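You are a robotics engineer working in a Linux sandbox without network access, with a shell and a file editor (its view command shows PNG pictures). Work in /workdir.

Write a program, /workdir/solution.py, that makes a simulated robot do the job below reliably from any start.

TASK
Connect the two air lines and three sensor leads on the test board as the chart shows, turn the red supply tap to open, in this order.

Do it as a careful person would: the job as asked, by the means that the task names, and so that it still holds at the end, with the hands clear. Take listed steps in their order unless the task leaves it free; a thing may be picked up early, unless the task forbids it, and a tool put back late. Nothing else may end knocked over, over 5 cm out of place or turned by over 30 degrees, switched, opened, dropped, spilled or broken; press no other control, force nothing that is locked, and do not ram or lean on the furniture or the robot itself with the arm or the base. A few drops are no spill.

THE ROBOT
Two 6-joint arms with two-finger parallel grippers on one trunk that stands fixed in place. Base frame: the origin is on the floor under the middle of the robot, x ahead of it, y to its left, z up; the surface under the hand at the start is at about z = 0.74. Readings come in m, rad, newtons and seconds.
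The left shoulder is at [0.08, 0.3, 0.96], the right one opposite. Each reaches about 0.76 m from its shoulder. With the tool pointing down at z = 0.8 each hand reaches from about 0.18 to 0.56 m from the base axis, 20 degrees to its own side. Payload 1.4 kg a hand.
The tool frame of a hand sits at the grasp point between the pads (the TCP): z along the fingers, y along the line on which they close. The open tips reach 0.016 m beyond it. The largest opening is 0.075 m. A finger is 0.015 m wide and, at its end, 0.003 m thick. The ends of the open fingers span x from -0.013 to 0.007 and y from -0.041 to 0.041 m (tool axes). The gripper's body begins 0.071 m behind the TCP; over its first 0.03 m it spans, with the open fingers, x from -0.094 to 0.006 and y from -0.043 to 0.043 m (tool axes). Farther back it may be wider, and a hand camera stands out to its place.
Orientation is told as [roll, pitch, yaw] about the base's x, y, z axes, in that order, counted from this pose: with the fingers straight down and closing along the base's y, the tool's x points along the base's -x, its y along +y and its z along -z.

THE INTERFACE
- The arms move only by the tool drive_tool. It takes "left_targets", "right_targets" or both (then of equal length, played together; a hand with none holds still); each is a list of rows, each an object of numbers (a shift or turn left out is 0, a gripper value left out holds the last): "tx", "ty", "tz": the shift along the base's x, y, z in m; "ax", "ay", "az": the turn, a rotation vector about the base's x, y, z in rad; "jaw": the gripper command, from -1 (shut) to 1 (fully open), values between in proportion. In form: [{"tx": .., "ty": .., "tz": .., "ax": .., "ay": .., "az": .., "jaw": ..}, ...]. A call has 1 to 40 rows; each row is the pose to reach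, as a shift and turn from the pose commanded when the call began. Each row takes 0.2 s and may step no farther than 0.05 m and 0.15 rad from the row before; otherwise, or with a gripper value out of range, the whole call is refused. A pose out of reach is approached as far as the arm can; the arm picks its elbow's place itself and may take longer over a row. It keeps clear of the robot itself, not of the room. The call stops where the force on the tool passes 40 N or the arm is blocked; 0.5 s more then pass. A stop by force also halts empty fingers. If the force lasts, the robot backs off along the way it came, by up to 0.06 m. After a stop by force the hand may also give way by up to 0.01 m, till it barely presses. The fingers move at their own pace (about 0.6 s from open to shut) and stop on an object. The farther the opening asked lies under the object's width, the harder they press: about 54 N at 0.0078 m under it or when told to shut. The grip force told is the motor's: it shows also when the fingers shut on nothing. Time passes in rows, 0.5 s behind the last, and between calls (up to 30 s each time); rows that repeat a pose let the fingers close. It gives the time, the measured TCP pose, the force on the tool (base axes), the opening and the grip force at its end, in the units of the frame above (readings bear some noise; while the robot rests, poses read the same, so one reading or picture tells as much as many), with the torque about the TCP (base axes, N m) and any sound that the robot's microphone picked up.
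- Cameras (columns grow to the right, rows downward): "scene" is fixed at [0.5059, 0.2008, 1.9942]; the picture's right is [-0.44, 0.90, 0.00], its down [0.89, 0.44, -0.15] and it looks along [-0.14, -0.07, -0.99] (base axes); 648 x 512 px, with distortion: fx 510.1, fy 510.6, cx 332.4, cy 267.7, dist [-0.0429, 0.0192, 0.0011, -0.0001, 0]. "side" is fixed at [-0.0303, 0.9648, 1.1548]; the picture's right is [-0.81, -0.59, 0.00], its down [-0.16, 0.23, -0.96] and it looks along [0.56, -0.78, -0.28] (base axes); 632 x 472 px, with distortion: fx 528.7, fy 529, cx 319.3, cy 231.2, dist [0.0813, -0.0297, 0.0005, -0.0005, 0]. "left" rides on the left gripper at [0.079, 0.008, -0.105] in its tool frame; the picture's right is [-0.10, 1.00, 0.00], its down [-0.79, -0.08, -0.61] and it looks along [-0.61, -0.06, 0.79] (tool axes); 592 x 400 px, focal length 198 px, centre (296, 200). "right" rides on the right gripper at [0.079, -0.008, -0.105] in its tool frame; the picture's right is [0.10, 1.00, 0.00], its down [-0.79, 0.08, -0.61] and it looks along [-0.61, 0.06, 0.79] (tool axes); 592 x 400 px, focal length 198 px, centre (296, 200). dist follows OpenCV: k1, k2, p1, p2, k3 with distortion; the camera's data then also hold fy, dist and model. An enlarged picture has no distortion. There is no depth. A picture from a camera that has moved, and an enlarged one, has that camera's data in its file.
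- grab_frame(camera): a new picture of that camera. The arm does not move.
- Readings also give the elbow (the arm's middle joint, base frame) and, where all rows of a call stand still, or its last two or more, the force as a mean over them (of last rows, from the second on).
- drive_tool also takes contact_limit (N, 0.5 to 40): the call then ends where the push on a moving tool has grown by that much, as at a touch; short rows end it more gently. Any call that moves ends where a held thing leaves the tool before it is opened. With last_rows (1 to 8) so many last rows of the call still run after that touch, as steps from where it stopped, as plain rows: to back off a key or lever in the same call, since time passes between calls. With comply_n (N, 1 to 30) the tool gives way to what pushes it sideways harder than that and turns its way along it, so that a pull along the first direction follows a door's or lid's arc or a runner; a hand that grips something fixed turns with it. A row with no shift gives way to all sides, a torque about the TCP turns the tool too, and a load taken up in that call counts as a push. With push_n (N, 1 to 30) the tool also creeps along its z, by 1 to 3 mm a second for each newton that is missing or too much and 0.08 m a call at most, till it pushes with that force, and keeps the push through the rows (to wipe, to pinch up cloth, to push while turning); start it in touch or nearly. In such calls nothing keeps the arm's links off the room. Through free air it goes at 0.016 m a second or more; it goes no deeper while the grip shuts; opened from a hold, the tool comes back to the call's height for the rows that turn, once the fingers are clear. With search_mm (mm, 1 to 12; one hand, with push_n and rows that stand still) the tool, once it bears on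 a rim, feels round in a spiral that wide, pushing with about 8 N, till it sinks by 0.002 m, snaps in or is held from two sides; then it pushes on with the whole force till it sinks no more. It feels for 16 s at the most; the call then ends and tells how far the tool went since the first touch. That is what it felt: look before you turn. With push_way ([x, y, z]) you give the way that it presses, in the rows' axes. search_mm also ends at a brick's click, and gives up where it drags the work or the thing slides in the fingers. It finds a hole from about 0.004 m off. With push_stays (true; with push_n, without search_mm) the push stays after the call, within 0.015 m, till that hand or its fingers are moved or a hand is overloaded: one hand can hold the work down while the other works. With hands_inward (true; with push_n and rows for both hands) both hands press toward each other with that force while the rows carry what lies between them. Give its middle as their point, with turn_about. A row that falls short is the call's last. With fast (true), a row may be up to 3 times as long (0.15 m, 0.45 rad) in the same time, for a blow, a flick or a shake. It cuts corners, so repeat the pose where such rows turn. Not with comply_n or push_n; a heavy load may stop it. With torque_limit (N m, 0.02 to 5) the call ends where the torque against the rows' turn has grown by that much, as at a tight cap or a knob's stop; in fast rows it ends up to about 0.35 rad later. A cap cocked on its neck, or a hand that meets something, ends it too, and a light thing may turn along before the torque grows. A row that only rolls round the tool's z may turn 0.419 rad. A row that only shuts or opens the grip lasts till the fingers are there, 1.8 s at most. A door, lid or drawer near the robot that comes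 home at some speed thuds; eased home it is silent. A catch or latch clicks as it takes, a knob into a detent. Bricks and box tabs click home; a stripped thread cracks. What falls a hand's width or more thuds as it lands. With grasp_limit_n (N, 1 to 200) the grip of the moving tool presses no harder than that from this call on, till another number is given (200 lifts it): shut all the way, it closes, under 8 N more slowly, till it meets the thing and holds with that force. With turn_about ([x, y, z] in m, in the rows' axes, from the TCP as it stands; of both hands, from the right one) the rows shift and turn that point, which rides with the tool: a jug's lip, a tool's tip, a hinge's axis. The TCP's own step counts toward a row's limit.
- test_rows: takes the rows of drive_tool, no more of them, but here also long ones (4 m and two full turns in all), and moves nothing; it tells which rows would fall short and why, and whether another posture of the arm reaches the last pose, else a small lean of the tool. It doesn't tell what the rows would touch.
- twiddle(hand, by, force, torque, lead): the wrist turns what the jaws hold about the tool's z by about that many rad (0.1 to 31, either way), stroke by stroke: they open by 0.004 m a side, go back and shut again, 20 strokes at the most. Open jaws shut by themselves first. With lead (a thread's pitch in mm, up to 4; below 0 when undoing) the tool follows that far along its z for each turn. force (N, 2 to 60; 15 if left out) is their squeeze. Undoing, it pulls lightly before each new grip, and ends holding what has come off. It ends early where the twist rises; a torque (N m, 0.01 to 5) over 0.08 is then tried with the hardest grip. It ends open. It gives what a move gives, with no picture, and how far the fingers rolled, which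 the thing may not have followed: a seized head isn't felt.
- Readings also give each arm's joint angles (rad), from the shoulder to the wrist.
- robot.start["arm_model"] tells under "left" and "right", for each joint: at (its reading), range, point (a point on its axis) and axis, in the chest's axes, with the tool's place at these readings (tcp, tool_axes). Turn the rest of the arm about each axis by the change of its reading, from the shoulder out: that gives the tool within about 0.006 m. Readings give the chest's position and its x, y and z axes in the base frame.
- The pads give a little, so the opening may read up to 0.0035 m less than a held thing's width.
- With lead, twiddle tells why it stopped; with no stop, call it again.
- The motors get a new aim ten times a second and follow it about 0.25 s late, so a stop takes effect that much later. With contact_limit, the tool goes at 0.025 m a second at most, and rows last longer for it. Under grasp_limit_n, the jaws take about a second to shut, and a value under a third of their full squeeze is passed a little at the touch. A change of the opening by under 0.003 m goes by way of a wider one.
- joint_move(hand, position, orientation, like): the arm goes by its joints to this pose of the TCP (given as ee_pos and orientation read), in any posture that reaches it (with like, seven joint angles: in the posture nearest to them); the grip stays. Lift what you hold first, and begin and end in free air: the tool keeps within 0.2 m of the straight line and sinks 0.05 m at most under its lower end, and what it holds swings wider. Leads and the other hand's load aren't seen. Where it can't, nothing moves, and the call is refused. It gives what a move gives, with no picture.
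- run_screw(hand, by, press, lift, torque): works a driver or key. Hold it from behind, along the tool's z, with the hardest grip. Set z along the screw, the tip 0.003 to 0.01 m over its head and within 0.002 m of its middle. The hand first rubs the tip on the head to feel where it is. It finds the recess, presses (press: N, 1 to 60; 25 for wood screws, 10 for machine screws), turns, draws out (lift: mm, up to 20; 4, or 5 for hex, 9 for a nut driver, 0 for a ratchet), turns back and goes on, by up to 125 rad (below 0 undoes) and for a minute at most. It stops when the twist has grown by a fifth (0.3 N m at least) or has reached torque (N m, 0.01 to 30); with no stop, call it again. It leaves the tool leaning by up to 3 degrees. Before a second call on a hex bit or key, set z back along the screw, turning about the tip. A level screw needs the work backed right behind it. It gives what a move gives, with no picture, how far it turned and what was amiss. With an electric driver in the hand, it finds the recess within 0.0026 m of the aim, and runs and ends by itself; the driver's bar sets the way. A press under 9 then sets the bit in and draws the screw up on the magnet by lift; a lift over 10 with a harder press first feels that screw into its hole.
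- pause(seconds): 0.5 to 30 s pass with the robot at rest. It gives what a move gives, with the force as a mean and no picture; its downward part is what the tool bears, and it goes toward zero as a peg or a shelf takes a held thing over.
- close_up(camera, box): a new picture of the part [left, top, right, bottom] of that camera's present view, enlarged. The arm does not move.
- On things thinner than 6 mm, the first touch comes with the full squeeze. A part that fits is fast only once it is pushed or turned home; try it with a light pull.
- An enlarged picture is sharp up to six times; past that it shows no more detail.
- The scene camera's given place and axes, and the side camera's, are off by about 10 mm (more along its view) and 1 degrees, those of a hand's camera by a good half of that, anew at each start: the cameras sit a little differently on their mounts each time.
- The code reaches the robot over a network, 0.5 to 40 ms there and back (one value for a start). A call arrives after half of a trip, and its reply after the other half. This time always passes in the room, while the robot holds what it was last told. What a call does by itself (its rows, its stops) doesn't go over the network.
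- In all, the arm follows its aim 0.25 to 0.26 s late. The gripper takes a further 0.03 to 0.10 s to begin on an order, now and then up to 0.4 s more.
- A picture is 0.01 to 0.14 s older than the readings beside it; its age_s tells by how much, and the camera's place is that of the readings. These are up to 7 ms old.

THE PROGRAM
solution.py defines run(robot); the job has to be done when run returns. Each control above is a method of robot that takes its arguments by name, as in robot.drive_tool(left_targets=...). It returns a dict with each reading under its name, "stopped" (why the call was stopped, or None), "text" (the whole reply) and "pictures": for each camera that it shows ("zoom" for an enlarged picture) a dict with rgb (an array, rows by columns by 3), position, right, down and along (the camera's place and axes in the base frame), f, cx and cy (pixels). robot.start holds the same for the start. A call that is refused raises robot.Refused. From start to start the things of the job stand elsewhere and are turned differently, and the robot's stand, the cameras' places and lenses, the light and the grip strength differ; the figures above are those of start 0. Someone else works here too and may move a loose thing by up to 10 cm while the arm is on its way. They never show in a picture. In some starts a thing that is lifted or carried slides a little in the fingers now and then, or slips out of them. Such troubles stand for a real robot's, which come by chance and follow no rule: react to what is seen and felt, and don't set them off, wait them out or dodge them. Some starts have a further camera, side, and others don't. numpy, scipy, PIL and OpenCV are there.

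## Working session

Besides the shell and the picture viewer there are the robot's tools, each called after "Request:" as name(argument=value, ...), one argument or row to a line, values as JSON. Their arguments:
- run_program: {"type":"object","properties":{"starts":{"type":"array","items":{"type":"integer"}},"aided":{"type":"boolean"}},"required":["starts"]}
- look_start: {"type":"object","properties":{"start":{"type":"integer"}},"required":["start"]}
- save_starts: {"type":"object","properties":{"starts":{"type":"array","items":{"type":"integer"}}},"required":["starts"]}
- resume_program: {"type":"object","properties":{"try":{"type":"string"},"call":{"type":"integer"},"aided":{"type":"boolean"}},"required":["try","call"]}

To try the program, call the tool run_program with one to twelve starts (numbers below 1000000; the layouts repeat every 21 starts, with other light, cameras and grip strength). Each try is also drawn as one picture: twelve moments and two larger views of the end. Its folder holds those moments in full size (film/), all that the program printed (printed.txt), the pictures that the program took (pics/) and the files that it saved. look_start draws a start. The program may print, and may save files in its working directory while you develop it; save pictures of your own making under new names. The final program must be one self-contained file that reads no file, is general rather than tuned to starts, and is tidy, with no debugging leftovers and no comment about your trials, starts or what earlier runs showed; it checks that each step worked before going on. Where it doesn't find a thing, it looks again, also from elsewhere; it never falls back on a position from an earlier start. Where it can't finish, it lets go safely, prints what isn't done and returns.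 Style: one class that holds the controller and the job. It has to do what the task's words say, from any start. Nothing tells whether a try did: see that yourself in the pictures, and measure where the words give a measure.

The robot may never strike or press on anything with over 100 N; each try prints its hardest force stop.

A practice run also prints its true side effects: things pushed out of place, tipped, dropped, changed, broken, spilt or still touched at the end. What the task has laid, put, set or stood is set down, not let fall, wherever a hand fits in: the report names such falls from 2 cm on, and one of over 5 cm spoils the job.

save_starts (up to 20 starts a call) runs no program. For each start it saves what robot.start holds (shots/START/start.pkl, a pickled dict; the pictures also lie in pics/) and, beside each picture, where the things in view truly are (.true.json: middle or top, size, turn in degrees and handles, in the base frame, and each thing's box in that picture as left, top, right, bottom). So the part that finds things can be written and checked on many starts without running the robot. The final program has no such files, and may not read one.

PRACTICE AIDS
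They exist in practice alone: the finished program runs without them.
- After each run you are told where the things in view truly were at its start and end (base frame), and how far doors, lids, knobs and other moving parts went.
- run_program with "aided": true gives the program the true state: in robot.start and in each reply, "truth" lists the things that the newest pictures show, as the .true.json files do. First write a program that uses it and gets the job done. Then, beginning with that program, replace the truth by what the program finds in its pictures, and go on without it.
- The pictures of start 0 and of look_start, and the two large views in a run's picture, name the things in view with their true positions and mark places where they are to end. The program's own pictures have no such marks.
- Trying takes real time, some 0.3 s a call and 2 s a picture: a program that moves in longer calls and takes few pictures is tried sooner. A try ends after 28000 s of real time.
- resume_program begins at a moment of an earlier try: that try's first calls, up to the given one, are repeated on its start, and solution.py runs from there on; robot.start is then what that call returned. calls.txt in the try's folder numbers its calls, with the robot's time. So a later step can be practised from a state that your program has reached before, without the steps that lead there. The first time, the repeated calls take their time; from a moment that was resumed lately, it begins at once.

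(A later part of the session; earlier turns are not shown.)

```bash
cd /workdir && cat src/a_head.py src/b_vis.py
```

```text
"""Plugs the air lines and sensor leads into the test board, then opens the supply tap.

Everything is measured with the hand cameras. A model of the board and a model of a plug are
fitted to the edges in the pictures, so that each move is made relative to what the hand sees.
Lengths are in metres and angles in radians.
"""
from types import SimpleNamespace

import cv2
import numpy as np
from scipy import ndimage
from scipy.spatial.transform import Rotation

MM = 0.001
DEG = np.pi / 180
X, Y, Z = np.eye(3)
TOOL_DOWN = np.diag([-1.0, 1.0, -1.0])
JOINTS = [0, 1, 3, 4, 5, 6]
TABLE_Z = 0.74
CLEAR_Z = 0.87

# The chart: for each lead, the hand on its side and its two sockets, the outer one first.
CHART = {
    "blue": ("left", "OPEN", "A"),
    "red": ("left", "SHUT", "B"),
    "yellow": ("right", "JAW", "X1"),
    "green": ("right", "CAP", "X2"),
    "grey": ("right", "END", "X3"),
}

# The board's frame: origin on its front face, midway between the valve's sockets; x into the
# face, y to the left, z up. A block is (right side, left side, colour, sockets).
BLOCKS = [
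    (60 * MM, 160 * MM, "steel", {"SHUT": 135.9 * MM, "OPEN": 84.0 * MM}),
    (-50 * MM, 50 * MM, "blue", {"A": 26.0 * MM, "B": -26.0 * MM}),
    (-215 * MM, -66 * MM, "black", {"X1": -89.3 * MM, "X2": -140.6 * MM, "X3": -192.0 * MM}),
    (-277 * MM, -235 * MM, "orange", {"CAP": -256.2 * MM}),
    (-333 * MM, -291 * MM, "orange", {"JAW": -312.5 * MM}),
    (-390 * MM, -348 * MM, "orange", {"END": -368.8 * MM}),
]
SOCKETS = {name: y for block in BLOCKS for name, y in block[3].items()}
SOCKET_HEIGHT = 43 * MM
BLOCK_TOP, BLOCK_FOOT, BLOCK_SETBACK = 35.6 * MM, -29.4 * MM, 1.4 * MM
RING_RADII = (9.95 * MM, 6.7 * MM)
HOLE_RADIUS = {"steel": 3.4 * MM, "blue": 3.4 * MM, "orange": 4.8 * MM}
# What the hand must keep out of: the plate, the blocks, the sensor heads, the tap and the rod end.
BOARD_BOXES = np.array([[[-10, -418, -45], [72, 186, -29]], [[0, -391, -45], [60, 161, 36]], [[12, -382, 0], [48, -243, 62]],
                        [[20, -26, 0], [72, 26, 62]], [[15, 160, -14], [45, 180, 14]]]) * MM
FACE_RGB = {"steel": (140, 143, 150), "blue": (40, 75, 140), "black": (35, 35, 35), "orange": (200, 65, 20)}
RING_RGB, PLATE_RGB, HOLE_RGB = (175, 172, 160), (135, 135, 142), (45, 45, 45)

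# A plug's frame: origin at the rear of its barrel, with distances counted toward the nose.
PLUG_RADIUS = 7.5 * MM
AIR_PLUG = SimpleNamespace(barrel=22 * MM, collar=34 * MM, tip=50 * MM, boot=(3.9 * MM, 5 * MM))
SENSOR_PLUG = SimpleNamespace(barrel=23 * MM, collar=35 * MM, tip=45 * MM, boot=(3.6 * MM, 4.8 * MM))
BOOT_LENGTH = 10 * MM

# Colour lies in the plane of log blue/red and log green/magenta, with the table as white.
# Each class has a hue, a half-width of that hue and a least saturation.
HUES = {"blue": (-5 * DEG, 22 * DEG, 0.42), "red": (213 * DEG, 16 * DEG, 0.4), "yellow": (150 * DEG, 18 * DEG, 0.3),
        "green": (80 * DEG, 28 * DEG, 0.2), "brass": (158 * DEG, 14 * DEG, 0.3), "orange": (183 * DEG, 13 * DEG, 0.7)}
# The mix of red, green and blue in which each colour stands out from anything neutral.
OPPONENT = {"blue": (-1, 0, 1), "red": (1, -1, 0), "yellow": (0.3, 0.7, -1), "green": (-0.5, 1, -0.5),
            "grey": (-5, 0, 5), "brass": (0.3, 0.7, -1)}

# One finger in the tool frame: x, thickness and z at its corners, as a lower and an upper hull.
FINGER = (np.array([[7, 3, 16], [-6, 3, 16], [7, 7, -5], [-26, 7, -5], [7, 19, -26], [-45, 15, -26]]) * MM,
          np.array([[7, 19, -26], [-45, 15, -26], [7, 33, -50], [-94, 22, -52], [7, 33, -70], [-94, 25, -70]]) * MM)
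FINGER_TIP = np.array([7, 0, 16]) * MM
FULL_OPENING = 75 * MM
PICK_OPENING = 32 * MM

# How far each joint's aim must lead it before friction lets it move, and its stiffness in N m.
SLACK = np.array([0.008, 0.019, 0.013, 0.020, 0.014, 0.015])
STRAIGHT_ELBOW = 0.3
STIFFNESS = np.array([80.0, 80.0, 80.0, 11.0, 10.0, 10.0])
JOINT_MARGIN = 0.06


def unit(v):
    return v / np.maximum(np.linalg.norm(v, axis=-1, keepdims=True), 1e-12)


def turn(vector):
    """Rotation matrix of a rotation vector."""
    return cv2.Rodrigues(np.asarray(vector, float))[0]


def turn_vector(matrix):
    return Rotation.from_matrix(matrix).as_rotvec()


def attitude(pitch, yaw=0.0, roll=0.0):
    """Tool axes with the fingers pitched forward, rolled about the heading, and the heading yawed."""
    return turn(yaw * Z) @ turn(roll * X) @ turn(-pitch * Y) @ TOOL_DOWN


def heading(angle):
    return np.array([np.cos(angle), np.sin(angle), 0.0])


def wrap(angle):
    return (angle + np.pi) % (2 * np.pi) - np.pi


def plug_shape(colour):
    return AIR_PLUG if CHART[colour][0] == "left" else SENSOR_PLUG



def length(v):
    return float(np.linalg.norm(v))


def bearing(v):
    return np.arctan2(v[1], v[0])

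# ---------------------------------------------------------------------------------- pictures

def make_view(picture, shift=0.0, white=None):
    """A picture with its camera, balanced so that the table is neutral."""
    rgb = picture["rgb"].astype(np.float32)
    if white is None:
        pixels = rgb[::4, ::4].reshape(-1, 3)
        top, low = pixels.max(1), pixels.min(1)
        pale = pixels[(top > 90) & (top < 250) & (low > 0.72 * top)]
        white = np.median(pale / pale.mean(1, keepdims=True), 0) if len(pale) > 200 else np.ones(3)
    axes = Rotation.from_matrix(np.array([picture["right"], picture["down"], picture["along"]])).as_matrix()
    rgb = np.minimum(rgb / np.float32(white), np.float32(255 / max(white)))
    return SimpleNamespace(rgb=rgb, white=white, axes=axes, eye=np.array(picture["position"]) + shift,
                           f=picture["f"], centre=np.array([picture["cx"], picture["cy"]]) - 0.5,
                           hidden=np.zeros(rgb.shape[:2], np.uint8), masks={})


def project(view, points):
    local = (points - view.eye) @ view.axes.T
    return view.f * local[..., :2] / np.maximum(local[..., 2:], 5 * MM) + view.centre


def depth_of(view, points):
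    return (points - view.eye) @ view.axes[2]


def ray(view, pixels):
    """Direction through a pixel, scaled to a depth of one."""
    flat = (np.asarray(pixels, float) - view.centre) / view.f
    return np.concatenate([flat, np.ones_like(flat[..., :1])], -1) @ view.axes


def on_level(view, pixels, z):
    rays = ray(view, pixels)
    return view.eye + rays * (z - view.eye[2]) / np.minimum(rays[..., 2:], -1e-3)


def sample(image, pixels):
    grid = pixels.reshape(len(pixels), -1, 2).astype(np.float32)
    values = cv2.remap(image, grid, None, cv2.INTER_LINEAR, borderMode=cv2.BORDER_REPLICATE)
    return values.reshape(pixels.shape[:-1] + image.shape[2:])


def in_sight(view, pixels, margin=3):
    height, width = view.hidden.shape
    inside = np.all((pixels > margin) & (pixels < np.array([width, height]) - 1 - margin), axis=-1)
    return inside & (sample(view.hidden, pixels) == 0)


def fill_hull(view, mask, points):
    hull = cv2.convexHull(np.clip(project(view, points), -5000, 5000).astype(np.int32))
    cv2.fillConvexPoly(mask, hull, 255)


def finger_hulls(width):
    """Corner sets of both fingers in the tool frame at this opening."""
    return [(np.vstack([part, part * [1, 0, 1]]) + width / 2 * Y) * [1, side, 1] for side in (1, -1) for part in FINGER]


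def hide_hand(view, position, axes, width):
    """Marks the pixels that the hand itself covers."""
    body = np.array([[x, y, z] for x in (-94, 10) for y in (-62, 62) for z in (-56, -110)]) * MM
    for hull in finger_hulls(width) + [body]:
        fill_hull(view, view.hidden, position + hull @ axes.T)
    size = 2 * int(view.f / 150) + 1
    view.hidden = cv2.dilate(view.hidden, np.ones((size, size), np.uint8))


def hide_plug(view, colour, rear, axis):
    """Marks the pixels that a plug covers."""
    shape = plug_shape(colour)
    side = unit(np.cross(Z, axis))
    ring = np.array([np.cos(a) * side + np.sin(a) * np.cross(axis, side) for a in np.arange(12) * 30 * DEG])
    for first, last, radius in ((0, shape.collar, 9 * MM), (shape.collar, shape.tip, 5 * MM), (-50 * MM, 0, 6 * MM)):
        fill_hull(view, view.hidden, np.vstack([rear + s * axis + radius * ring for s in (first, last)]))


def colour_mask(view, colour):
    """How surely each pixel has this colour, from 0 to 1."""
    if colour not in view.masks:
        smooth = cv2.GaussianBlur(view.rgb, (0, 0), 1.0 if colour == "grey" else 0.6)
        red, green, blue = np.moveaxis(np.log(smooth + 8), -1, 0)
        cool, leafy = blue - red, green - (red + blue) / 2
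        bright = smooth.max(-1)
        if colour == "grey":
            neutral = np.where((np.abs(cool) < 0.14) & (np.abs(leafy) < 0.08) & (bright > 70), cool, 0)
            step = max(int(view.f / 50), 1)
            ground = ndimage.percentile_filter(neutral[::step, ::step], 35, 15)
            cool = cool - cv2.resize(ground, cool.shape[::-1])
            mask = np.clip((cool - 0.025) / 0.03, 0, 1) * (cool < 0.3) * (np.abs(leafy) < 0.09) * (bright > 50)
        else:
            hue, spread, least = HUES[colour]
            aside = np.abs(wrap(np.arctan2(leafy, cool) - hue))
            mask = (np.clip((np.hypot(cool, leafy) / least - 0.8) / 0.4, 0, 1)
                    * np.clip((spread - aside) / (3 * DEG) + 0.5, 0, 1) * (bright > 35))
        view.masks[colour] = mask.astype(np.float32) * (view.hidden == 0)
    return view.masks[colour]


def image_edges(view, edges):
    """Pixels of model edges (points, tangents, points on their strong side, colour mixes) and their normals."""
    points, tangents, inner, _ = edges
    pixels = project(view, points)
    along = unit(project(view, points + tangents * 0.1 * MM) - pixels)
    normals = np.stack([-along[:, 1], along[:, 0]], 1)
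    normals *= np.sign(np.sum(normals * (project(view, inner) - pixels), 1, keepdims=True) + 1e-9)
    return pixels, normals


def find_edges(view, pixels, normals, mixes, reach):
    """Distance along each normal to the steepest rise of that edge's colour mix, and how steep it is."""
    steps = np.arange(-reach - 3, reach + 3.01, 0.5)
    across = np.stack([-normals[:, 1], normals[:, 0]], 1)
    grid = (pixels[:, None, None] + normals[:, None, None] * steps[:, None, None]
            + across[:, None, None] * np.array([-1.2, 0, 1.2])[:, None])
    profile = np.einsum("nstc,nc->ns", sample(view.rgb, grid), mixes) / 3
    slope = ndimage.gaussian_filter1d(profile, 1.8, axis=1, order=1)[:, 5:-5] * 2
    steps = steps[5:-5]
    best = np.argmax((slope * np.exp(-0.5 * (steps / (1.2 * reach)) ** 2))[:, 1:-1], 1) + 1
    before, peak, after = (slope[np.arange(len(best)), best + k] for k in (-1, 0, 1))
    fine = np.clip(0.25 * (before - after) / np.minimum(before - 2 * peak + after, -1e-6), -0.5, 0.5)
    return steps[best] + fine, peak * (peak >= np.maximum(before, after))


def fit_edges(view, model, spread, reaches, start=None):
    """Parameters, with a prior of zero and this spread, at which the model's edges lie on the picture's."""
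    params = np.zeros(len(spread)) if start is None else np.array(start, float)
    for reach in reaches:
        edges = model(params)
        pixels, normals = image_edges(view, edges)
        seen = in_sight(view, pixels)
        offsets, steep = find_edges(view, pixels, normals, edges[3], reach)
        weights = seen * np.clip((steep - 1.5) / 6, 0, 1)
        slopes = np.stack([np.sum((project(view, model(params + 1e-5 * step)[0]) - pixels) * normals, 1) / 1e-5
                           for step in np.eye(len(spread))], 1)
        scale = max(0.25 * reach, 0.5)
        change = np.zeros(len(spread))
        for _ in range(6):
            robust = weights / (1 + ((offsets - slopes @ change) / scale) ** 2) ** 2 / (2 * scale) ** 2
            normal = slopes.T @ (slopes * robust[:, None]) + np.diag(spread ** -2.0)
            change = np.linalg.solve(normal, slopes.T @ (robust * offsets) - params / spread ** 2)
        params = params + change
    left = offsets - slopes @ change
    good = (weights > 0.25) & (np.abs(left) < 1.2)
    return SimpleNamespace(params=params, count=int(good.sum()), share=good.sum() / max(seen.sum(), 1),
                           covariance=np.linalg.inv(normal), left=left, good=good)


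# ------------------------------------------------------------------------------------- board

def board_edges():
    """Points on the rings, holes and block outlines of the board's face."""
    rows = []
    for right, left, colour, sockets in BLOCKS:
        face = np.array(FACE_RGB[colour], float)
        circles = [(RING_RADII[0], -1, unit(RING_RGB - face)), (RING_RADII[1], 1, unit(RING_RGB - face))]
        if colour in HOLE_RADIUS:
            circles.append((HOLE_RADIUS[colour], 1, unit(face - HOLE_RGB)))
        for y in sockets.values():
            for radius, outward, mix in circles:
                for angle in np.arange(0.1, 2 * np.pi, np.pi / 8):
                    spoke = np.array([0, np.cos(angle), np.sin(angle)])
                    rows.append((y * Y + radius * spoke, np.cross(X, spoke), outward * spoke, mix))
        for y in np.arange(right + 5 * MM, left - 4 * MM, 5 * MM):
            rows.append((np.array([BLOCK_SETBACK, y, BLOCK_TOP]), Y, Z, unit(np.ones(3))))
            if colour != "steel":
                rows.append((np.array([BLOCK_SETBACK, y, BLOCK_FOOT]), Y, Z, unit(face - PLATE_RGB)))
    points, tangents, rising, mixes = (np.array(column) for column in zip(*rows))
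    return points, tangents, points + rising * 0.5 * MM, mixes


def placed(edges, origin, axes):
    return origin + edges[0] @ axes.T, edges[1] @ axes.T, origin + edges[2] @ axes.T, edges[3]


def best_shift(view, edges, reach, step):
    """The shift in the picture, within reach pixels, that lays the most model edges on matching slopes."""
    pixels, normals = image_edges(view, edges)
    key = ("slopes", step)
    if key not in view.masks:
        small = cv2.GaussianBlur(view.rgb, (0, 0), 0.6 * step)[::step, ::step]
        slopes = np.dstack([np.gradient(small, axis=1), np.gradient(small, axis=0)])
        view.masks[key] = slopes * (view.hidden[::step, ::step, None] == 0)
    size = int(reach / step) + 1
    padded = np.pad(view.masks[key], ((size, size), (size, size), (0, 0)))
    height, width = view.masks[key].shape[:2]
    votes = np.zeros((2 * size + 1,) * 2, np.float32)
    for (column, row), normal, mix in zip(np.round(pixels / step).astype(int), normals, edges[3]):
        if 0 <= column < width and 0 <= row < height:
            patch = padded[row:row + 2 * size + 1, column:column + 2 * size + 1]
            votes += np.tanh(patch @ np.outer(normal, mix).ravel().astype(np.float32) / 12)
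    row, column = np.unravel_index(np.argmax(votes), votes.shape)
    return votes[row, column], (np.array([column, row]) - size) * step


def solid_patches(view, colour, level):
    """Middles of the broad patches of a colour, taken to lie at this height, the largest first."""
    solid = cv2.morphologyEx((colour_mask(view, colour) > 0.5).astype(np.uint8), cv2.MORPH_CLOSE, np.ones((3, 3), np.uint8))
    solid = cv2.morphologyEx(solid, cv2.MORPH_OPEN, np.ones((11, 11), np.uint8))
    _, _, stats, middles = cv2.connectedComponentsWithStats(solid)
    points = [on_level(view, middles[k], level) for k in 1 + np.argsort(-stats[1:, cv2.CC_STAT_AREA])]
    return [point for point in points if length(point - view.eye) < 0.7]


def guess_board(view):
    """Rough poses of the board from its blue valve, turned toward the orange sensors or square on."""
    level = TABLE_Z + SOCKET_HEIGHT
    guesses = []
    for valve in solid_patches(view, "blue", level + 20 * MM)[:2]:
        sensors = [point for point in solid_patches(view, "orange", level + 20 * MM) if 0.2 < length(point - valve) < 0.45]
        yaws = [bearing(valve - sensors[0]) - np.pi / 2] if sensors else []
        for yaw in sorted(yaws + [0.0], key=lambda a: abs(a) < 8 * DEG and a != 0):
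            guesses.append((np.r_[valve[:2], level] - 14 * MM * heading(yaw), turn(yaw * Z)))
    return guesses


def fit_board(view, origin, axes, near, doubt):
    """Pose of the board, from a guess that is good to about doubt at the board's point near."""
    edges = board_edges()
    pivot = origin + axes @ near
    depth = depth_of(view, pivot)
    per_mm = view.f / depth * MM

    def pose(params):
        turned = turn(params[3:]) @ axes
        return pivot + params[:3] - turned @ near, turned

    def model(params):
        return placed(edges, *pose(params))

    start = np.zeros(6)
    if doubt > 2 * MM:
        trials = [np.r_[(pivot - view.eye) * farther, 0, 0, 0] for farther in (-doubt / depth / 2, 0, doubt / depth / 2)]
        if doubt > 8 * MM:
            trials = [np.r_[t[:3], roll * view.axes[2] + yaw * view.axes[1]] for t in trials
                      for roll in (-3 * DEG, 0, 3 * DEG) for yaw in (-3 * DEG, 0, 3 * DEG)]
        found = [best_shift(view, model(t), doubt / MM * per_mm, max(1, round(per_mm))) for t in trials]
        best = int(np.argmax([votes for votes, _ in found]))
        start = trials[best]
        start[:3] += found[best][1] * depth_of(view, pivot + start[:3]) / view.f @ view.axes[:2]
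    spread = np.array([20 * MM] * 3 + [4 * DEG] * 3)
    reaches = [max(2.0, mm * per_mm) for mm in (3, 2.5, 2, 1.5, 1, 0.7, 0.7)]
    fit = fit_edges(view, model, spread, reaches, start)
    fit.origin, fit.axes = pose(fit.params)
    return fit


# ------------------------------------------------------------------------------------- plugs

def plug_edges(view, colour, rear, axis, behind):
    """Outline of a plug's coloured boot and barrel; behind tells from which end it is seen."""
    shape = plug_shape(colour)
    offset = view.eye - rear
    up = unit(offset - axis * (offset @ axis))
    side = np.cross(axis, up)
    rows = []
    for sign in (1, -1):
        flanks = [(s, PLUG_RADIUS) for s in np.linspace(2 * MM, shape.barrel - 2 * MM, 9)]
        flanks += [(-BOOT_LENGTH * (1 - k), np.interp(k, (0, 1), shape.boot)) for k in (0.1, 0.25, 0.4)]
        for s, radius in flanks:
            graze = sign * np.arccos(min(radius / (offset @ up), 1))
            rows.append((s, radius, graze, 0, 0, -1))
        rows += [(shape.barrel - 0.3 * MM, PLUG_RADIUS - 0.2 * MM, sign * a * DEG, 1, -1, 0) for a in (6, 18, 30, 42, 54, 66)]
        corners = (103, 112, 121, 130) if behind else (77, 68, 59, 50)
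        rows += [(0.3 * MM, PLUG_RADIUS - 0.25 * MM, sign * a * DEG, 1, 1, -1) for a in corners]
    s, radius, angle, rim, forward, outward = (np.array(column)[:, None] for column in zip(*rows))
    spokes = np.cos(angle) * up + np.sin(angle) * side
    points = rear + s * axis + radius * spokes
    tangents = np.where(rim > 0, np.cross(axis, spokes), axis)
    inner = points + (forward * axis + outward * spokes) * 0.5 * MM
    mix = unit(np.array(OPPONENT[colour], float)) * (5 if colour == "grey" else 1)
    return points, tangents, inner, np.tile(mix, (len(rows), 1))


def seen_from_behind(view, rear, axis):
    return (rear - view.eye) @ axis > 0


def other_leads(view, colour):
    """How surely each pixel shows a lead of another colour."""
    if (colour, "others") not in view.masks:
        view.masks[colour, "others"] = np.max([colour_mask(view, other) for other in CHART if other != colour], 0)
    return view.masks[colour, "others"]


def plug_likeness(view, colour, rears, axes):
    """Rough scores, from 0 to 1, for many poses of a plug at once; a lead may lie across it."""
    sights = unit(rears + 11 * MM * axes - view.eye)
    sides = unit(np.cross(axes, sights))
    onward = np.cross(sights, sides)
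    slant = np.sum(axes * sights, 1, keepdims=True)
    barrel = axes * plug_shape(colour).barrel
    frames = np.stack([sides * MM, onward * MM, barrel, onward * np.abs(slant) * PLUG_RADIUS, onward * slant * PLUG_RADIUS], 1)
    mask = colour_mask(view, colour)
    maybe = np.maximum(mask, 0.7 * other_leads(view, colour))

    def share(image, marks):
        """Mean at mirrored marks: sideways, onward, along the barrel, and by the bulge of its two ends."""
        marks = np.vstack([marks, np.multiply(marks, (-1, 1, 1, 1, 1))])
        return sample(image, project(view, rears[:, None] + marks @ frames)).mean(1)

    inside = [(5.5, 0, 0.1, 0, 0), (5.5, 0, 0.5, 0, 0), (5.5, -1, 1, 0, 0.4), (2.5, -2.5, 1, 0, 0.9)]
    body = share(maybe, inside) ** 2 * np.minimum(share(mask, inside) / 0.6, 1)
    tail = share(maybe, [(1, -3, 0, -1, 0), (0, -9, 0, -1, 0)])
    flanks = share(mask, [(9.7, 0, along, 0, 0) for along in (0.05, 0.5, 0.95)])
    shoulders = share(mask, [(6.8, -3, 0, -0.6, 0), (7.5, -7, 0, -1, 0)])
    nose = share(mask, [(1.5, 2.5, 1, 0, 1), (4, 3, 1, 0.4, 0.4)])
    return body * (0.3 + 0.7 * tail) * (1 - 0.9 * flanks) * (1 - 0.7 * shoulders) * (1 - 0.8 * nose)


def plug_score(view, colour, rear, axis):
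    """How well the outline in the picture bears out a plug here, from 0 to 1."""
    shape = plug_shape(colour)
    edges = plug_edges(view, colour, rear, axis, seen_from_behind(view, rear, axis))
    pixels, normals = image_edges(view, edges)
    step = normals * max(1.3, 1.4 * MM * view.f / depth_of(view, rear))
    mask = colour_mask(view, colour)
    inside = sample(mask, pixels + step)
    seen = in_sight(view, pixels - step, 1) * (1 - sample(other_leads(view, colour), pixels + step) * (1 - inside))
    agree = inside * (1 - sample(mask, pixels - step))
    up = unit(np.cross(np.cross(axis, view.eye - rear), axis))
    spine = np.array([rear + s * axis + r * up for s, r in
                      ((-8 * MM, 0), (-16 * MM, 0), (shape.barrel + 5 * MM, PLUG_RADIUS), (shape.barrel + 9 * MM, PLUG_RADIUS))])
    tail, collar = sample(mask, project(view, spine)).reshape(2, 2).mean(1)
    if shape is AIR_PLUG:
        collar = 1 - sample(colour_mask(view, "brass"), project(view, spine[2:])).mean()
    return agree @ seen / max(seen.sum(), 0.6 * len(seen)) * (0.6 + 0.2 * tail + 0.2 * (1 - collar))


def fit_plug(view, colour, rear, axis, spread, start=None):
    """Refines a plug's pose; spread is along the line of sight, sideways and upward of it, then of yaw and pitch."""
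    sight = unit(rear + 11 * MM * axis - view.eye)
    shifts = np.array([sight, unit(np.cross(view.axes[1], sight)), unit(np.cross(sight, np.cross(sight, view.axes[1])))])
    side = unit(np.cross(Z, axis))
    tilts = np.array([side, np.cross(axis, side)])
    behind = seen_from_behind(view, rear, axis)

    def pose(params):
        turned = unit(axis + params[3:] @ tilts)
        return rear + 11 * MM * (axis - turned) + params[:3] @ shifts, turned

    per_mm = view.f / depth_of(view, rear) * MM
    reaches = [max(2.0, mm * per_mm) for mm in np.geomspace(3, 0.6, 7)]
    fit = fit_edges(view, lambda params: plug_edges(view, colour, *pose(params), behind), np.array(spread), reaches, start)
    fit.rear, fit.axis = pose(fit.params)
    fit.score = plug_score(view, colour, fit.rear, fit.axis) * min(0.45 + fit.share, 1)
    fit.colour = colour
    return fit


def plug_spots(view, colour, level=TABLE_Z + PLUG_RADIUS):
    """Rough poses of plugs that lie at about this height, the likeliest first."""
    height = view.eye[2] - level
    per_mm = view.f * MM * -view.axes[2, 2] / height
    stride = max(int(2 * per_mm), 1)
    dense = cv2.blur(colour_mask(view, colour), (2 * int(5 * per_mm) + 1,) * 2)
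    pixels = np.argwhere(dense[::stride, ::stride] > 0.3)[:, ::-1] * stride
    offsets = on_level(view, pixels, level) - view.eye
    offsets = offsets[np.linalg.norm(offsets, axis=1) < 0.55]
    if len(offsets) == 0:
        return []
    offsets = np.vstack([offsets[::len(offsets) // 900 + 1] * scale for scale in (0.86, 1.0, 1.12)])
    axes = np.tile([heading(angle) for angle in np.arange(24) * 15 * DEG], (len(offsets), 1))
    offsets = np.repeat(offsets, 24, 0)
    rears, sights = view.eye + offsets - 11 * MM * axes, unit(offsets)
    scores = np.concatenate([plug_likeness(view, colour, rears[k:k + 20000], axes[k:k + 20000]) for k in range(0, len(axes), 20000)])
    scores *= 1 - 0.3 * np.abs(offsets[:, 2] / height + 1)
    spots = []
    while scores.max() > 0.3 and len(spots) < 14:
        best = np.argmax(scores)
        spots.append((rears[best], axes[best]))
        scores[(np.linalg.norm(np.cross(sights, offsets[best]), axis=1) < 7 * MM) & (axes @ axes[best] > 0.6)] = 0
    return spots


def fit_held(view, colour, rear, axis):
    """Pose of the plug between the fingers, which may have slid or tilted."""
    spread = (0.4 * MM, 1 * MM, 4 * MM, 1.5 * DEG, 8 * DEG)
    fits = [fit_plug(view, colour, rear, axis, spread, (0, 0, slide, 0, 0)) for slide in (0, -3 * MM, 3 * MM)]
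    return max(fits, key=lambda fit: fit.count)


def find_plugs(view, colour, level=TABLE_Z + PLUG_RADIUS, guesses=()):
    """All plugs of this colour that lie at about this height, the clearest first."""
    plugs = [fit_plug(view, colour, *guess, (15 * MM, 15 * MM, 15 * MM, 15 * DEG, 3 * DEG))
             for guess in plug_spots(view, colour, level) + list(guesses)]
    kept = []
    for plug in sorted(plugs, key=lambda p: -p.score):
        middle = project(view, plug.rear + 11 * MM * plug.axis)
        apart = 11 * MM * view.f / depth_of(view, plug.rear)
        if plug.score > 0.5 and all(np.linalg.norm(middle - project(view, p.rear + 11 * MM * p.axis)) > apart for p in kept):
            kept.append(plug)
    return kept


def find_fingertips(view, expected):
    """Pixels of the dark fingertips, each the highest point of its finger near where it is expected."""
    per_mm = view.f / 135
    bright = cv2.GaussianBlur(view.rgb, (0, 0), 0.7).max(-1)
    tips = []
    for column, row in np.round(expected).astype(int):
        wide, high = int(18 * per_mm), int(16 * per_mm)
        left, top = max(column - wide, 0), max(row - high, 0)
        window = bright[top:row + high + int(8 * per_mm), left:column + wide]
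        dark, pale = np.percentile(window, 3), np.median(window[:high])
        if pale < 1.6 * dark + 10:
            return None
        labels, _ = ndimage.label(window < dark + 0.45 * (pale - dark))
        finger = labels == np.argmax(np.bincount(labels[-1], minlength=2)[1:]) + 1
        rows, columns = np.nonzero(finger)
        if len(rows) == 0:
            return None
        end = rows <= rows.min() + 1.2 * per_mm
        if rows.min() == 0 or np.ptp(columns[end]) > 5 * per_mm:
            return None
        tips.append([left + columns[end].mean(), top + rows.min() - 0.5])
    return np.array(tips)
```

```bash
cd /workdir && cat src/c_kin.py src/d_ctl.py
```

```text
# -------------------------------------------------------------------------------------- arms

def make_arm(start, name):
    """An arm's chain in the base frame, with what is learnt about it while it works."""
    model = start["arm_model"][name]
    chest, chest_axes = np.array(start["chest position"]), np.array(start["chest axes"]).T
    return SimpleNamespace(
        name=name, side=1 if name == "left" else -1, at=np.array(model["at"])[JOINTS],
        limits=np.array(model["range"])[JOINTS].T + [[JOINT_MARGIN], [-JOINT_MARGIN]],
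        spindles=unit(np.array(model["axis"])[JOINTS]) @ chest_axes.T,
        points=chest + np.array(model["point"])[JOINTS] @ chest_axes.T, tcp=chest + chest_axes @ model["tcp"],
        tool=chest_axes @ Rotation.from_matrix(np.array(model["tool_axes"]).T).as_matrix(),
        aim=None, friction=np.stack([np.zeros(6), SLACK], 1), friction_doubt=np.tile(np.eye(2) * 0.004 ** 2, (6, 1, 1)),
        camera=None, camera_shift=np.zeros(3), white=None, board=None)


def forward(arm, joints):
    """Position and axes of the tool at these joint angles, and the Jacobian."""
    rotation, shift = np.eye(3), np.zeros(3)
    spindles, points = np.empty((2, 6, 3))
    for k, angle in enumerate(joints - arm.at):
        spindles[k], points[k] = rotation @ arm.spindles[k], rotation @ arm.points[k] + shift
        rotation = rotation @ turn(arm.spindles[k] * angle)
        shift = points[k] - rotation @ arm.points[k]
    position = rotation @ arm.tcp + shift
    return position, rotation @ arm.tool, np.vstack([np.cross(spindles, position - points).T, spindles.T])


def solve(arm, position, axes, joints):
    """Joint angles near the given ones for a pose of the tool, and by how much they miss it."""
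    for _ in range(25):
        reached, reached_axes, jacobian = forward(arm, joints)
        error = np.r_[position - reached, turn_vector(axes @ reached_axes.T)]
        if np.abs(error).max() < 1e-5:
            break
        step = np.linalg.solve(jacobian.T @ jacobian + 1e-5 * np.eye(6), jacobian.T @ error)
        joints = np.clip(joints + step * min(1, 0.4 / np.abs(step).max()), *arm.limits)
    return joints, length(error[:3]) + 0.2 * length(error[3:])


def spare_reach(arm, position, axes):
    """The least angle that any joint has left at this pose; negative where it is out of reach."""
    seed = np.array([-bearing(position - arm.points[0]), 0.7, 1.7, 0.4, 1.57, 0.0])
    joints, miss = solve(arm, position, axes, seed)
    if miss > 0.5 * MM:
        return -miss
    return min(np.min(joints - arm.limits[0]), np.min(arm.limits[1] - joints), joints[2] - STRAIGHT_ELBOW)


def learn_friction(arm, joints, direction, travel):
    """Kalman update of each joint's offset and slack from where it came to rest."""
    arm.friction_doubt += np.diag([0.006, 0.002]) ** 2 * min(travel, 0.5)
    noise = 0.0015 + 0.008 * min(travel, 0.4)
    for k in np.nonzero(direction)[0]:
        row, doubt = np.array([1, direction[k]]), arm.friction_doubt[k]
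        gain = doubt @ row / (row @ doubt @ row + noise ** 2)
        surprise = arm.aim[k] - joints[k] - row @ arm.friction[k]
        bound = 3 * np.sqrt(row @ doubt @ row)
        arm.friction[k] += gain * np.clip(surprise, -bound, bound)
        arm.friction_doubt[k] -= np.outer(gain, row @ doubt)
    arm.friction[:, 1] = np.clip(arm.friction[:, 1], 0.3 * SLACK, 3 * SLACK)


def grip_pose(plug, pitch, roll):
    """The tool's pose for gripping a lying plug, with the fingertips just off the table."""
    yaw = bearing(plug.axis)
    axes = attitude(pitch, yaw, roll)
    corner = plug.rear + 4 * MM * plug.axis - 6 * MM * (turn(roll * heading(yaw)) @ Z)
    return corner - axes @ FINGER_TIP, axes


def hand_points(opening):
    """Points spread over the fingers, the gripper's body and the camera, in the tool frame."""
    body = np.array([[x, y, z] for x in (-94, -44, 6) for y in (-50, 0, 50) for z in (-71, -100)]) * MM
    camera = np.array([[x, y, z] for x in (66, 104) for y in (-26, 26) for z in (-130, -92)]) * MM
    return np.vstack([(hull[:, None] + hull[None]).reshape(-1, 3) / 2 for hull in finger_hulls(opening)] + [body, camera])


def board_clearance(board, points):
    """The least distance of these points from the board; negative inside it."""
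    local = ((points - board[0]) @ board[1])[:, None]
    outside = np.maximum(BOARD_BOXES[:, 0] - local, local - BOARD_BOXES[:, 1])
    return np.min(np.linalg.norm(np.maximum(outside, 0), axis=-1) + np.minimum(outside.max(-1), 0))


def plan_grip(arm, plug):
    """The best way to grip a plug, as (cost, pitch, roll), or None if there is none."""
    options = []
    hand = hand_points(PICK_OPENING)
    for pitch in np.array([28, 24, 32, 36, 40, 14, 0, -14]) * DEG:
        for roll in np.array([0, 8, -8, 16, -16]) * DEG:
            cost = abs(pitch - 28 * DEG) / DEG + abs(roll) / DEG * 0.6 + 30 * (not fit_to_insert(pitch))
            if options and cost > min(options)[0]:
                continue
            position, axes = grip_pose(plug, pitch, roll)
            spare = min(spare_reach(arm, position + lift * Z, axes) for lift in (0, 45 * MM))
            clear = board_clearance(arm.board, position + hand @ axes.T)
            if spare > 0.02 and clear > -3 * MM:
                options.append((cost + max(8 * MM - clear, 0) / MM * 4 + max(0.15 - spare, 0) * 60, pitch, roll))
    return min(options, default=None)


def fit_to_insert(pitch):
    """Whether a plug gripped at this pitch can go home without the hand meeting the board."""
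    return 22 * DEG < pitch < 42 * DEG


class Setback(Exception):
    """A step did not work; the job may try it again."""


class BoardJob:
    """Moves the arms, looks through the hand cameras and does the job."""

    def __init__(self, robot):
        self.robot = robot
        self.now = robot.start
        self.sounds = ""
        self.arms = {name: make_arm(robot.start, name) for name in ("left", "right")}
        for arm in self.arms.values():
            arm.aim = self.joints(arm)
            position, axes = self.pose(arm)
            view = make_view(robot.start["pictures"][arm.name])
            arm.camera = SimpleNamespace(eye=axes.T @ (view.eye - position), axes=view.axes @ axes, f=view.f, centre=view.centre + 0.5)

    # ------------------------------------------------------------------------------- moving

    def pose(self, arm):
        axes = Rotation.from_euler("xyz", self.now[f"{arm.name}_orientation"]).as_matrix() @ TOOL_DOWN
        return np.array(self.now[f"{arm.name}_ee_pos"]), axes

    def joints(self, arm):
        return solve(arm, *self.pose(arm), np.array(self.now[f"{arm.name}_joint angles"])[JOINTS])[0]

    def width(self, arm):
        return self.now[f"{arm.name}_width"]

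    def force(self, arm):
        return np.array(self.now.get(f"{arm.name}_mean force", self.now[f"{arm.name}_wrist_force"]))

    def drive(self, arm, aims, opening=None, **options):
        """Plays joint aims as rows of the tool; tells whether they all ran."""
        steps, last = [], arm.aim
        for aim in aims:
            (before, before_axes, _), (after, after_axes, _) = forward(arm, last), forward(arm, aim)
            count = int(max(length(after - before) / 0.04, length(turn_vector(after_axes @ before_axes.T)) / 0.13)) + 1
            steps += [last + (aim - last) * (k + 1) / count for k in range(count)]
            last = aim
        for first in range(0, len(steps), 40):
            origin, origin_axes, _ = forward(arm, arm.aim)
            rows = []
            for aim in steps[first:first + 40]:
                position, axes, _ = forward(arm, aim)
                numbers = np.r_[position - origin, turn_vector(axes @ origin_axes.T)].tolist()
                rows.append(dict(zip(("tx", "ty", "tz", "ax", "ay", "az"), numbers)))
                if opening is not None:
                    rows[-1]["jaw"] = 2 * opening / FULL_OPENING - 1
            self.now = self.robot.drive_tool(**{f"{arm.name}_targets": rows}, **options)
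            self.sounds += str(self.now.get("heard", ""))
            arm.aim = aim
            if self.now["stopped"]:
                arm.aim = self.joints(arm)
                arm.friction[:, 0] = 0
                return False
        return True

    def move(self, arm, *poses, opening=None, pace=25 * MM, free=True):
        """Takes the tool through these poses, leading each joint by its friction."""
        position, axes = self.pose(arm)
        joints = start = self.joints(arm)
        offset, slack = arm.friction.T
        lead = np.clip(arm.aim - offset - joints, -slack, slack)
        aims, run_up = [], np.zeros(6)
        for leg, (goal, goal_axes) in enumerate(poses, 1):
            swing = turn_vector(goal_axes @ axes.T)
            count = int(max(length(goal - position), length(swing) / 3.5) / pace) + 1
            shares = np.arange(1, count + 1) / count
            if leg == len(poses) and length(goal - position) > 4 * MM:
                shares = np.r_[shares[:-1], 1 - 0.4 / count, 1 - 0.12 / count, 1]
            for share in shares:
                after = solve(arm, position + share * (goal - position), turn(share * swing) @ axes, joints)[0]
                step, joints = after - joints, after
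                lead = np.clip(lead + 25 * step, -slack, slack)
                run_up = np.where(run_up * step > 0, run_up, 0) + step
                aims.append(joints + offset + lead)
            position, axes = goal, goal_axes
        done = self.drive(arm, aims + aims[-1:], opening)
        if done and free:
            reached = self.joints(arm)
            dbg('  lag', np.round((arm.aim - reached) * 1000), 'exp', np.round((offset + lead) * 1000), 'miss', (self.pose(arm)[0] - position) / MM) if DBG.verbose or np.abs(reached - joints).max() > 0.02 else 0  #dbg
            if np.abs(reached - joints).max() > 0.025:
                self.forget_aim(arm, lead)
            else:
                driven = (np.abs(run_up) > 0.002) & (np.abs(lead) > 0.99 * slack)
                learn_friction(arm, reached, np.sign(lead) * driven, length(joints - start))
        return done

    def forget_aim(self, arm, lead):
        """Takes the aim afresh from where the arm stands, when the robot has not kept to the one sent."""
        arm.aim = self.joints(arm) + arm.friction[:, 0] + lead
        arm.friction_doubt[:, 0, 0] += 0.006 ** 2

    def settle(self, arm, position, axes, tolerance=1.5 * MM, tries=3, **options):
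        """Moves to a pose and corrects what friction leaves over."""
        for _ in range(tries):
            self.move(arm, (position, axes), **options)
            reached, reached_axes = self.pose(arm)
            if length(reached - position) < tolerance and length(turn_vector(axes @ reached_axes.T)) < 1.2 * DEG:
                break

    def travel(self, arm, position, axes, opening=None):
        """Moves an empty hand to a pose by way of a height that clears the board."""
        here, here_axes = self.pose(arm)
        poses = [(position, axes)]
        if length((position - here)[:2]) > 40 * MM or length(turn_vector(axes @ here_axes.T)) > 25 * DEG:
            poses = [(np.r_[here[:2], max(here[2], CLEAR_Z)], here_axes), (np.r_[position[:2], max(position[2], CLEAR_Z)], axes)] + poses
        return self.move(arm, *poses, opening=opening, pace=35 * MM)

    def set_fingers(self, arm, opening):
        self.drive(arm, [arm.aim] * 4, opening)

    # ------------------------------------------------------------------------------ looking

    def look(self, arm, point=None, zoom=1.0):
        """A picture from the hand's camera, enlarged round a point."""
        position, axes = self.pose(arm)
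        if point is None:
            picture = self.robot.grab_frame(camera=arm.name)["pictures"][arm.name]
        else:
            local = arm.camera.axes @ (axes.T @ (point - position) - arm.camera.eye - arm.camera_shift)
            half = arm.camera.centre / zoom
            middle = np.clip(arm.camera.centre + arm.camera.f * local[:2] / max(local[2], 20 * MM),
                             half, 2 * arm.camera.centre - half)
            box = np.round(np.r_[middle - half, middle + half]).astype(int).tolist()
            picture = self.robot.close_up(camera=arm.name, box=box)["pictures"]["zoom"]
        view = make_view(picture, axes @ arm.camera_shift, arm.white)
        hide_hand(view, position, axes, self.width(arm))
        return view

    def sight_fingers(self, arm):
        """How far the camera sits off its given place, judged by where it sees the fingertips."""
        position, axes = self.pose(arm)
        tips = position + (FINGER_TIP + np.outer((-1, 1), Y) * (self.width(arm) / 2 + 1.8 * MM)) @ axes.T
        view = self.look(arm, tips.mean(0), 3.0)
        seen = find_fingertips(view, project(view, tips))
        if seen is None:
            return None
        rays = unit(ray(view, seen))
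        across = np.eye(3) - rays[:, :, None] * rays[:, None, :]
        eye = np.linalg.solve(across.sum(0), np.einsum("nij,nj->i", across, tips))
        return axes.T @ (eye - view.eye), view.white

    def calibrate(self, arm):
        """Sets up a hand's camera over bare table; two openings must give the same result."""
        for x, y in ((0.33, 0.14), (0.3, 0.06), (0.3, 0.24), (0.36, 0.34)):
            self.travel(arm, np.array([x, arm.side * y, 0.85]), attitude(-10 * DEG), FULL_OPENING)
            found = [self.sight_fingers(arm)]
            self.set_fingers(arm, 50 * MM)
            found.append(self.sight_fingers(arm))
            dbg('calibrate', arm.name, [f and f[0] / MM for f in found])  #dbg
            if all(found) and length(found[0][0] - found[1][0]) < 3.5 * MM:
                arm.camera_shift, arm.white = 0.7 * found[0][0] + 0.3 * found[1][0], found[0][1]
                return
        raise Setback(f"the {arm.name} camera does not see its fingertips")

    def see_board(self, arm, view, near, doubt):
        """Updates where this arm has the board; tells whether the picture bore it out."""
        fit = fit_board(view, *arm.board, near, doubt)
        good = fit.count >= 40 and fit.share > 0.5
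        dbg('board', fit.count, fit.share, fit.params[:3] / MM, turn_vector(fit.axes) / DEG, view=view, edges=placed(board_edges(), fit.origin, fit.axes), good=fit.good)  #dbg
        if good:
            arm.board = fit.origin, fit.axes
        return good

    def find_board(self, arm):
        """Finds the board by its blue valve and orange sensors, then fits its face."""
        for x, y in ((0.42, 0.14), (0.38, 0.05), (0.4, 0.25), (0.45, -0.02)):
            self.travel(arm, np.array([x, y - 0.2 * (arm.side < 0), 0.9]), attitude(15 * DEG), 0.0)
            view = self.look(arm)
            for guess in guess_board(view):
                arm.board = guess
                near = Y * np.clip((view.eye - guess[0]) @ guess[1][:, 1], -0.25, 0.05)
                if self.see_board(arm, self.look(arm, guess[0] + guess[1] @ near, 2.0), near, 30 * MM):
                    return
        raise Setback("the test board was not found")

    def socket(self, arm, name):
        origin, axes = arm.board
        return origin + axes[:, 1] * SOCKETS[name]
```

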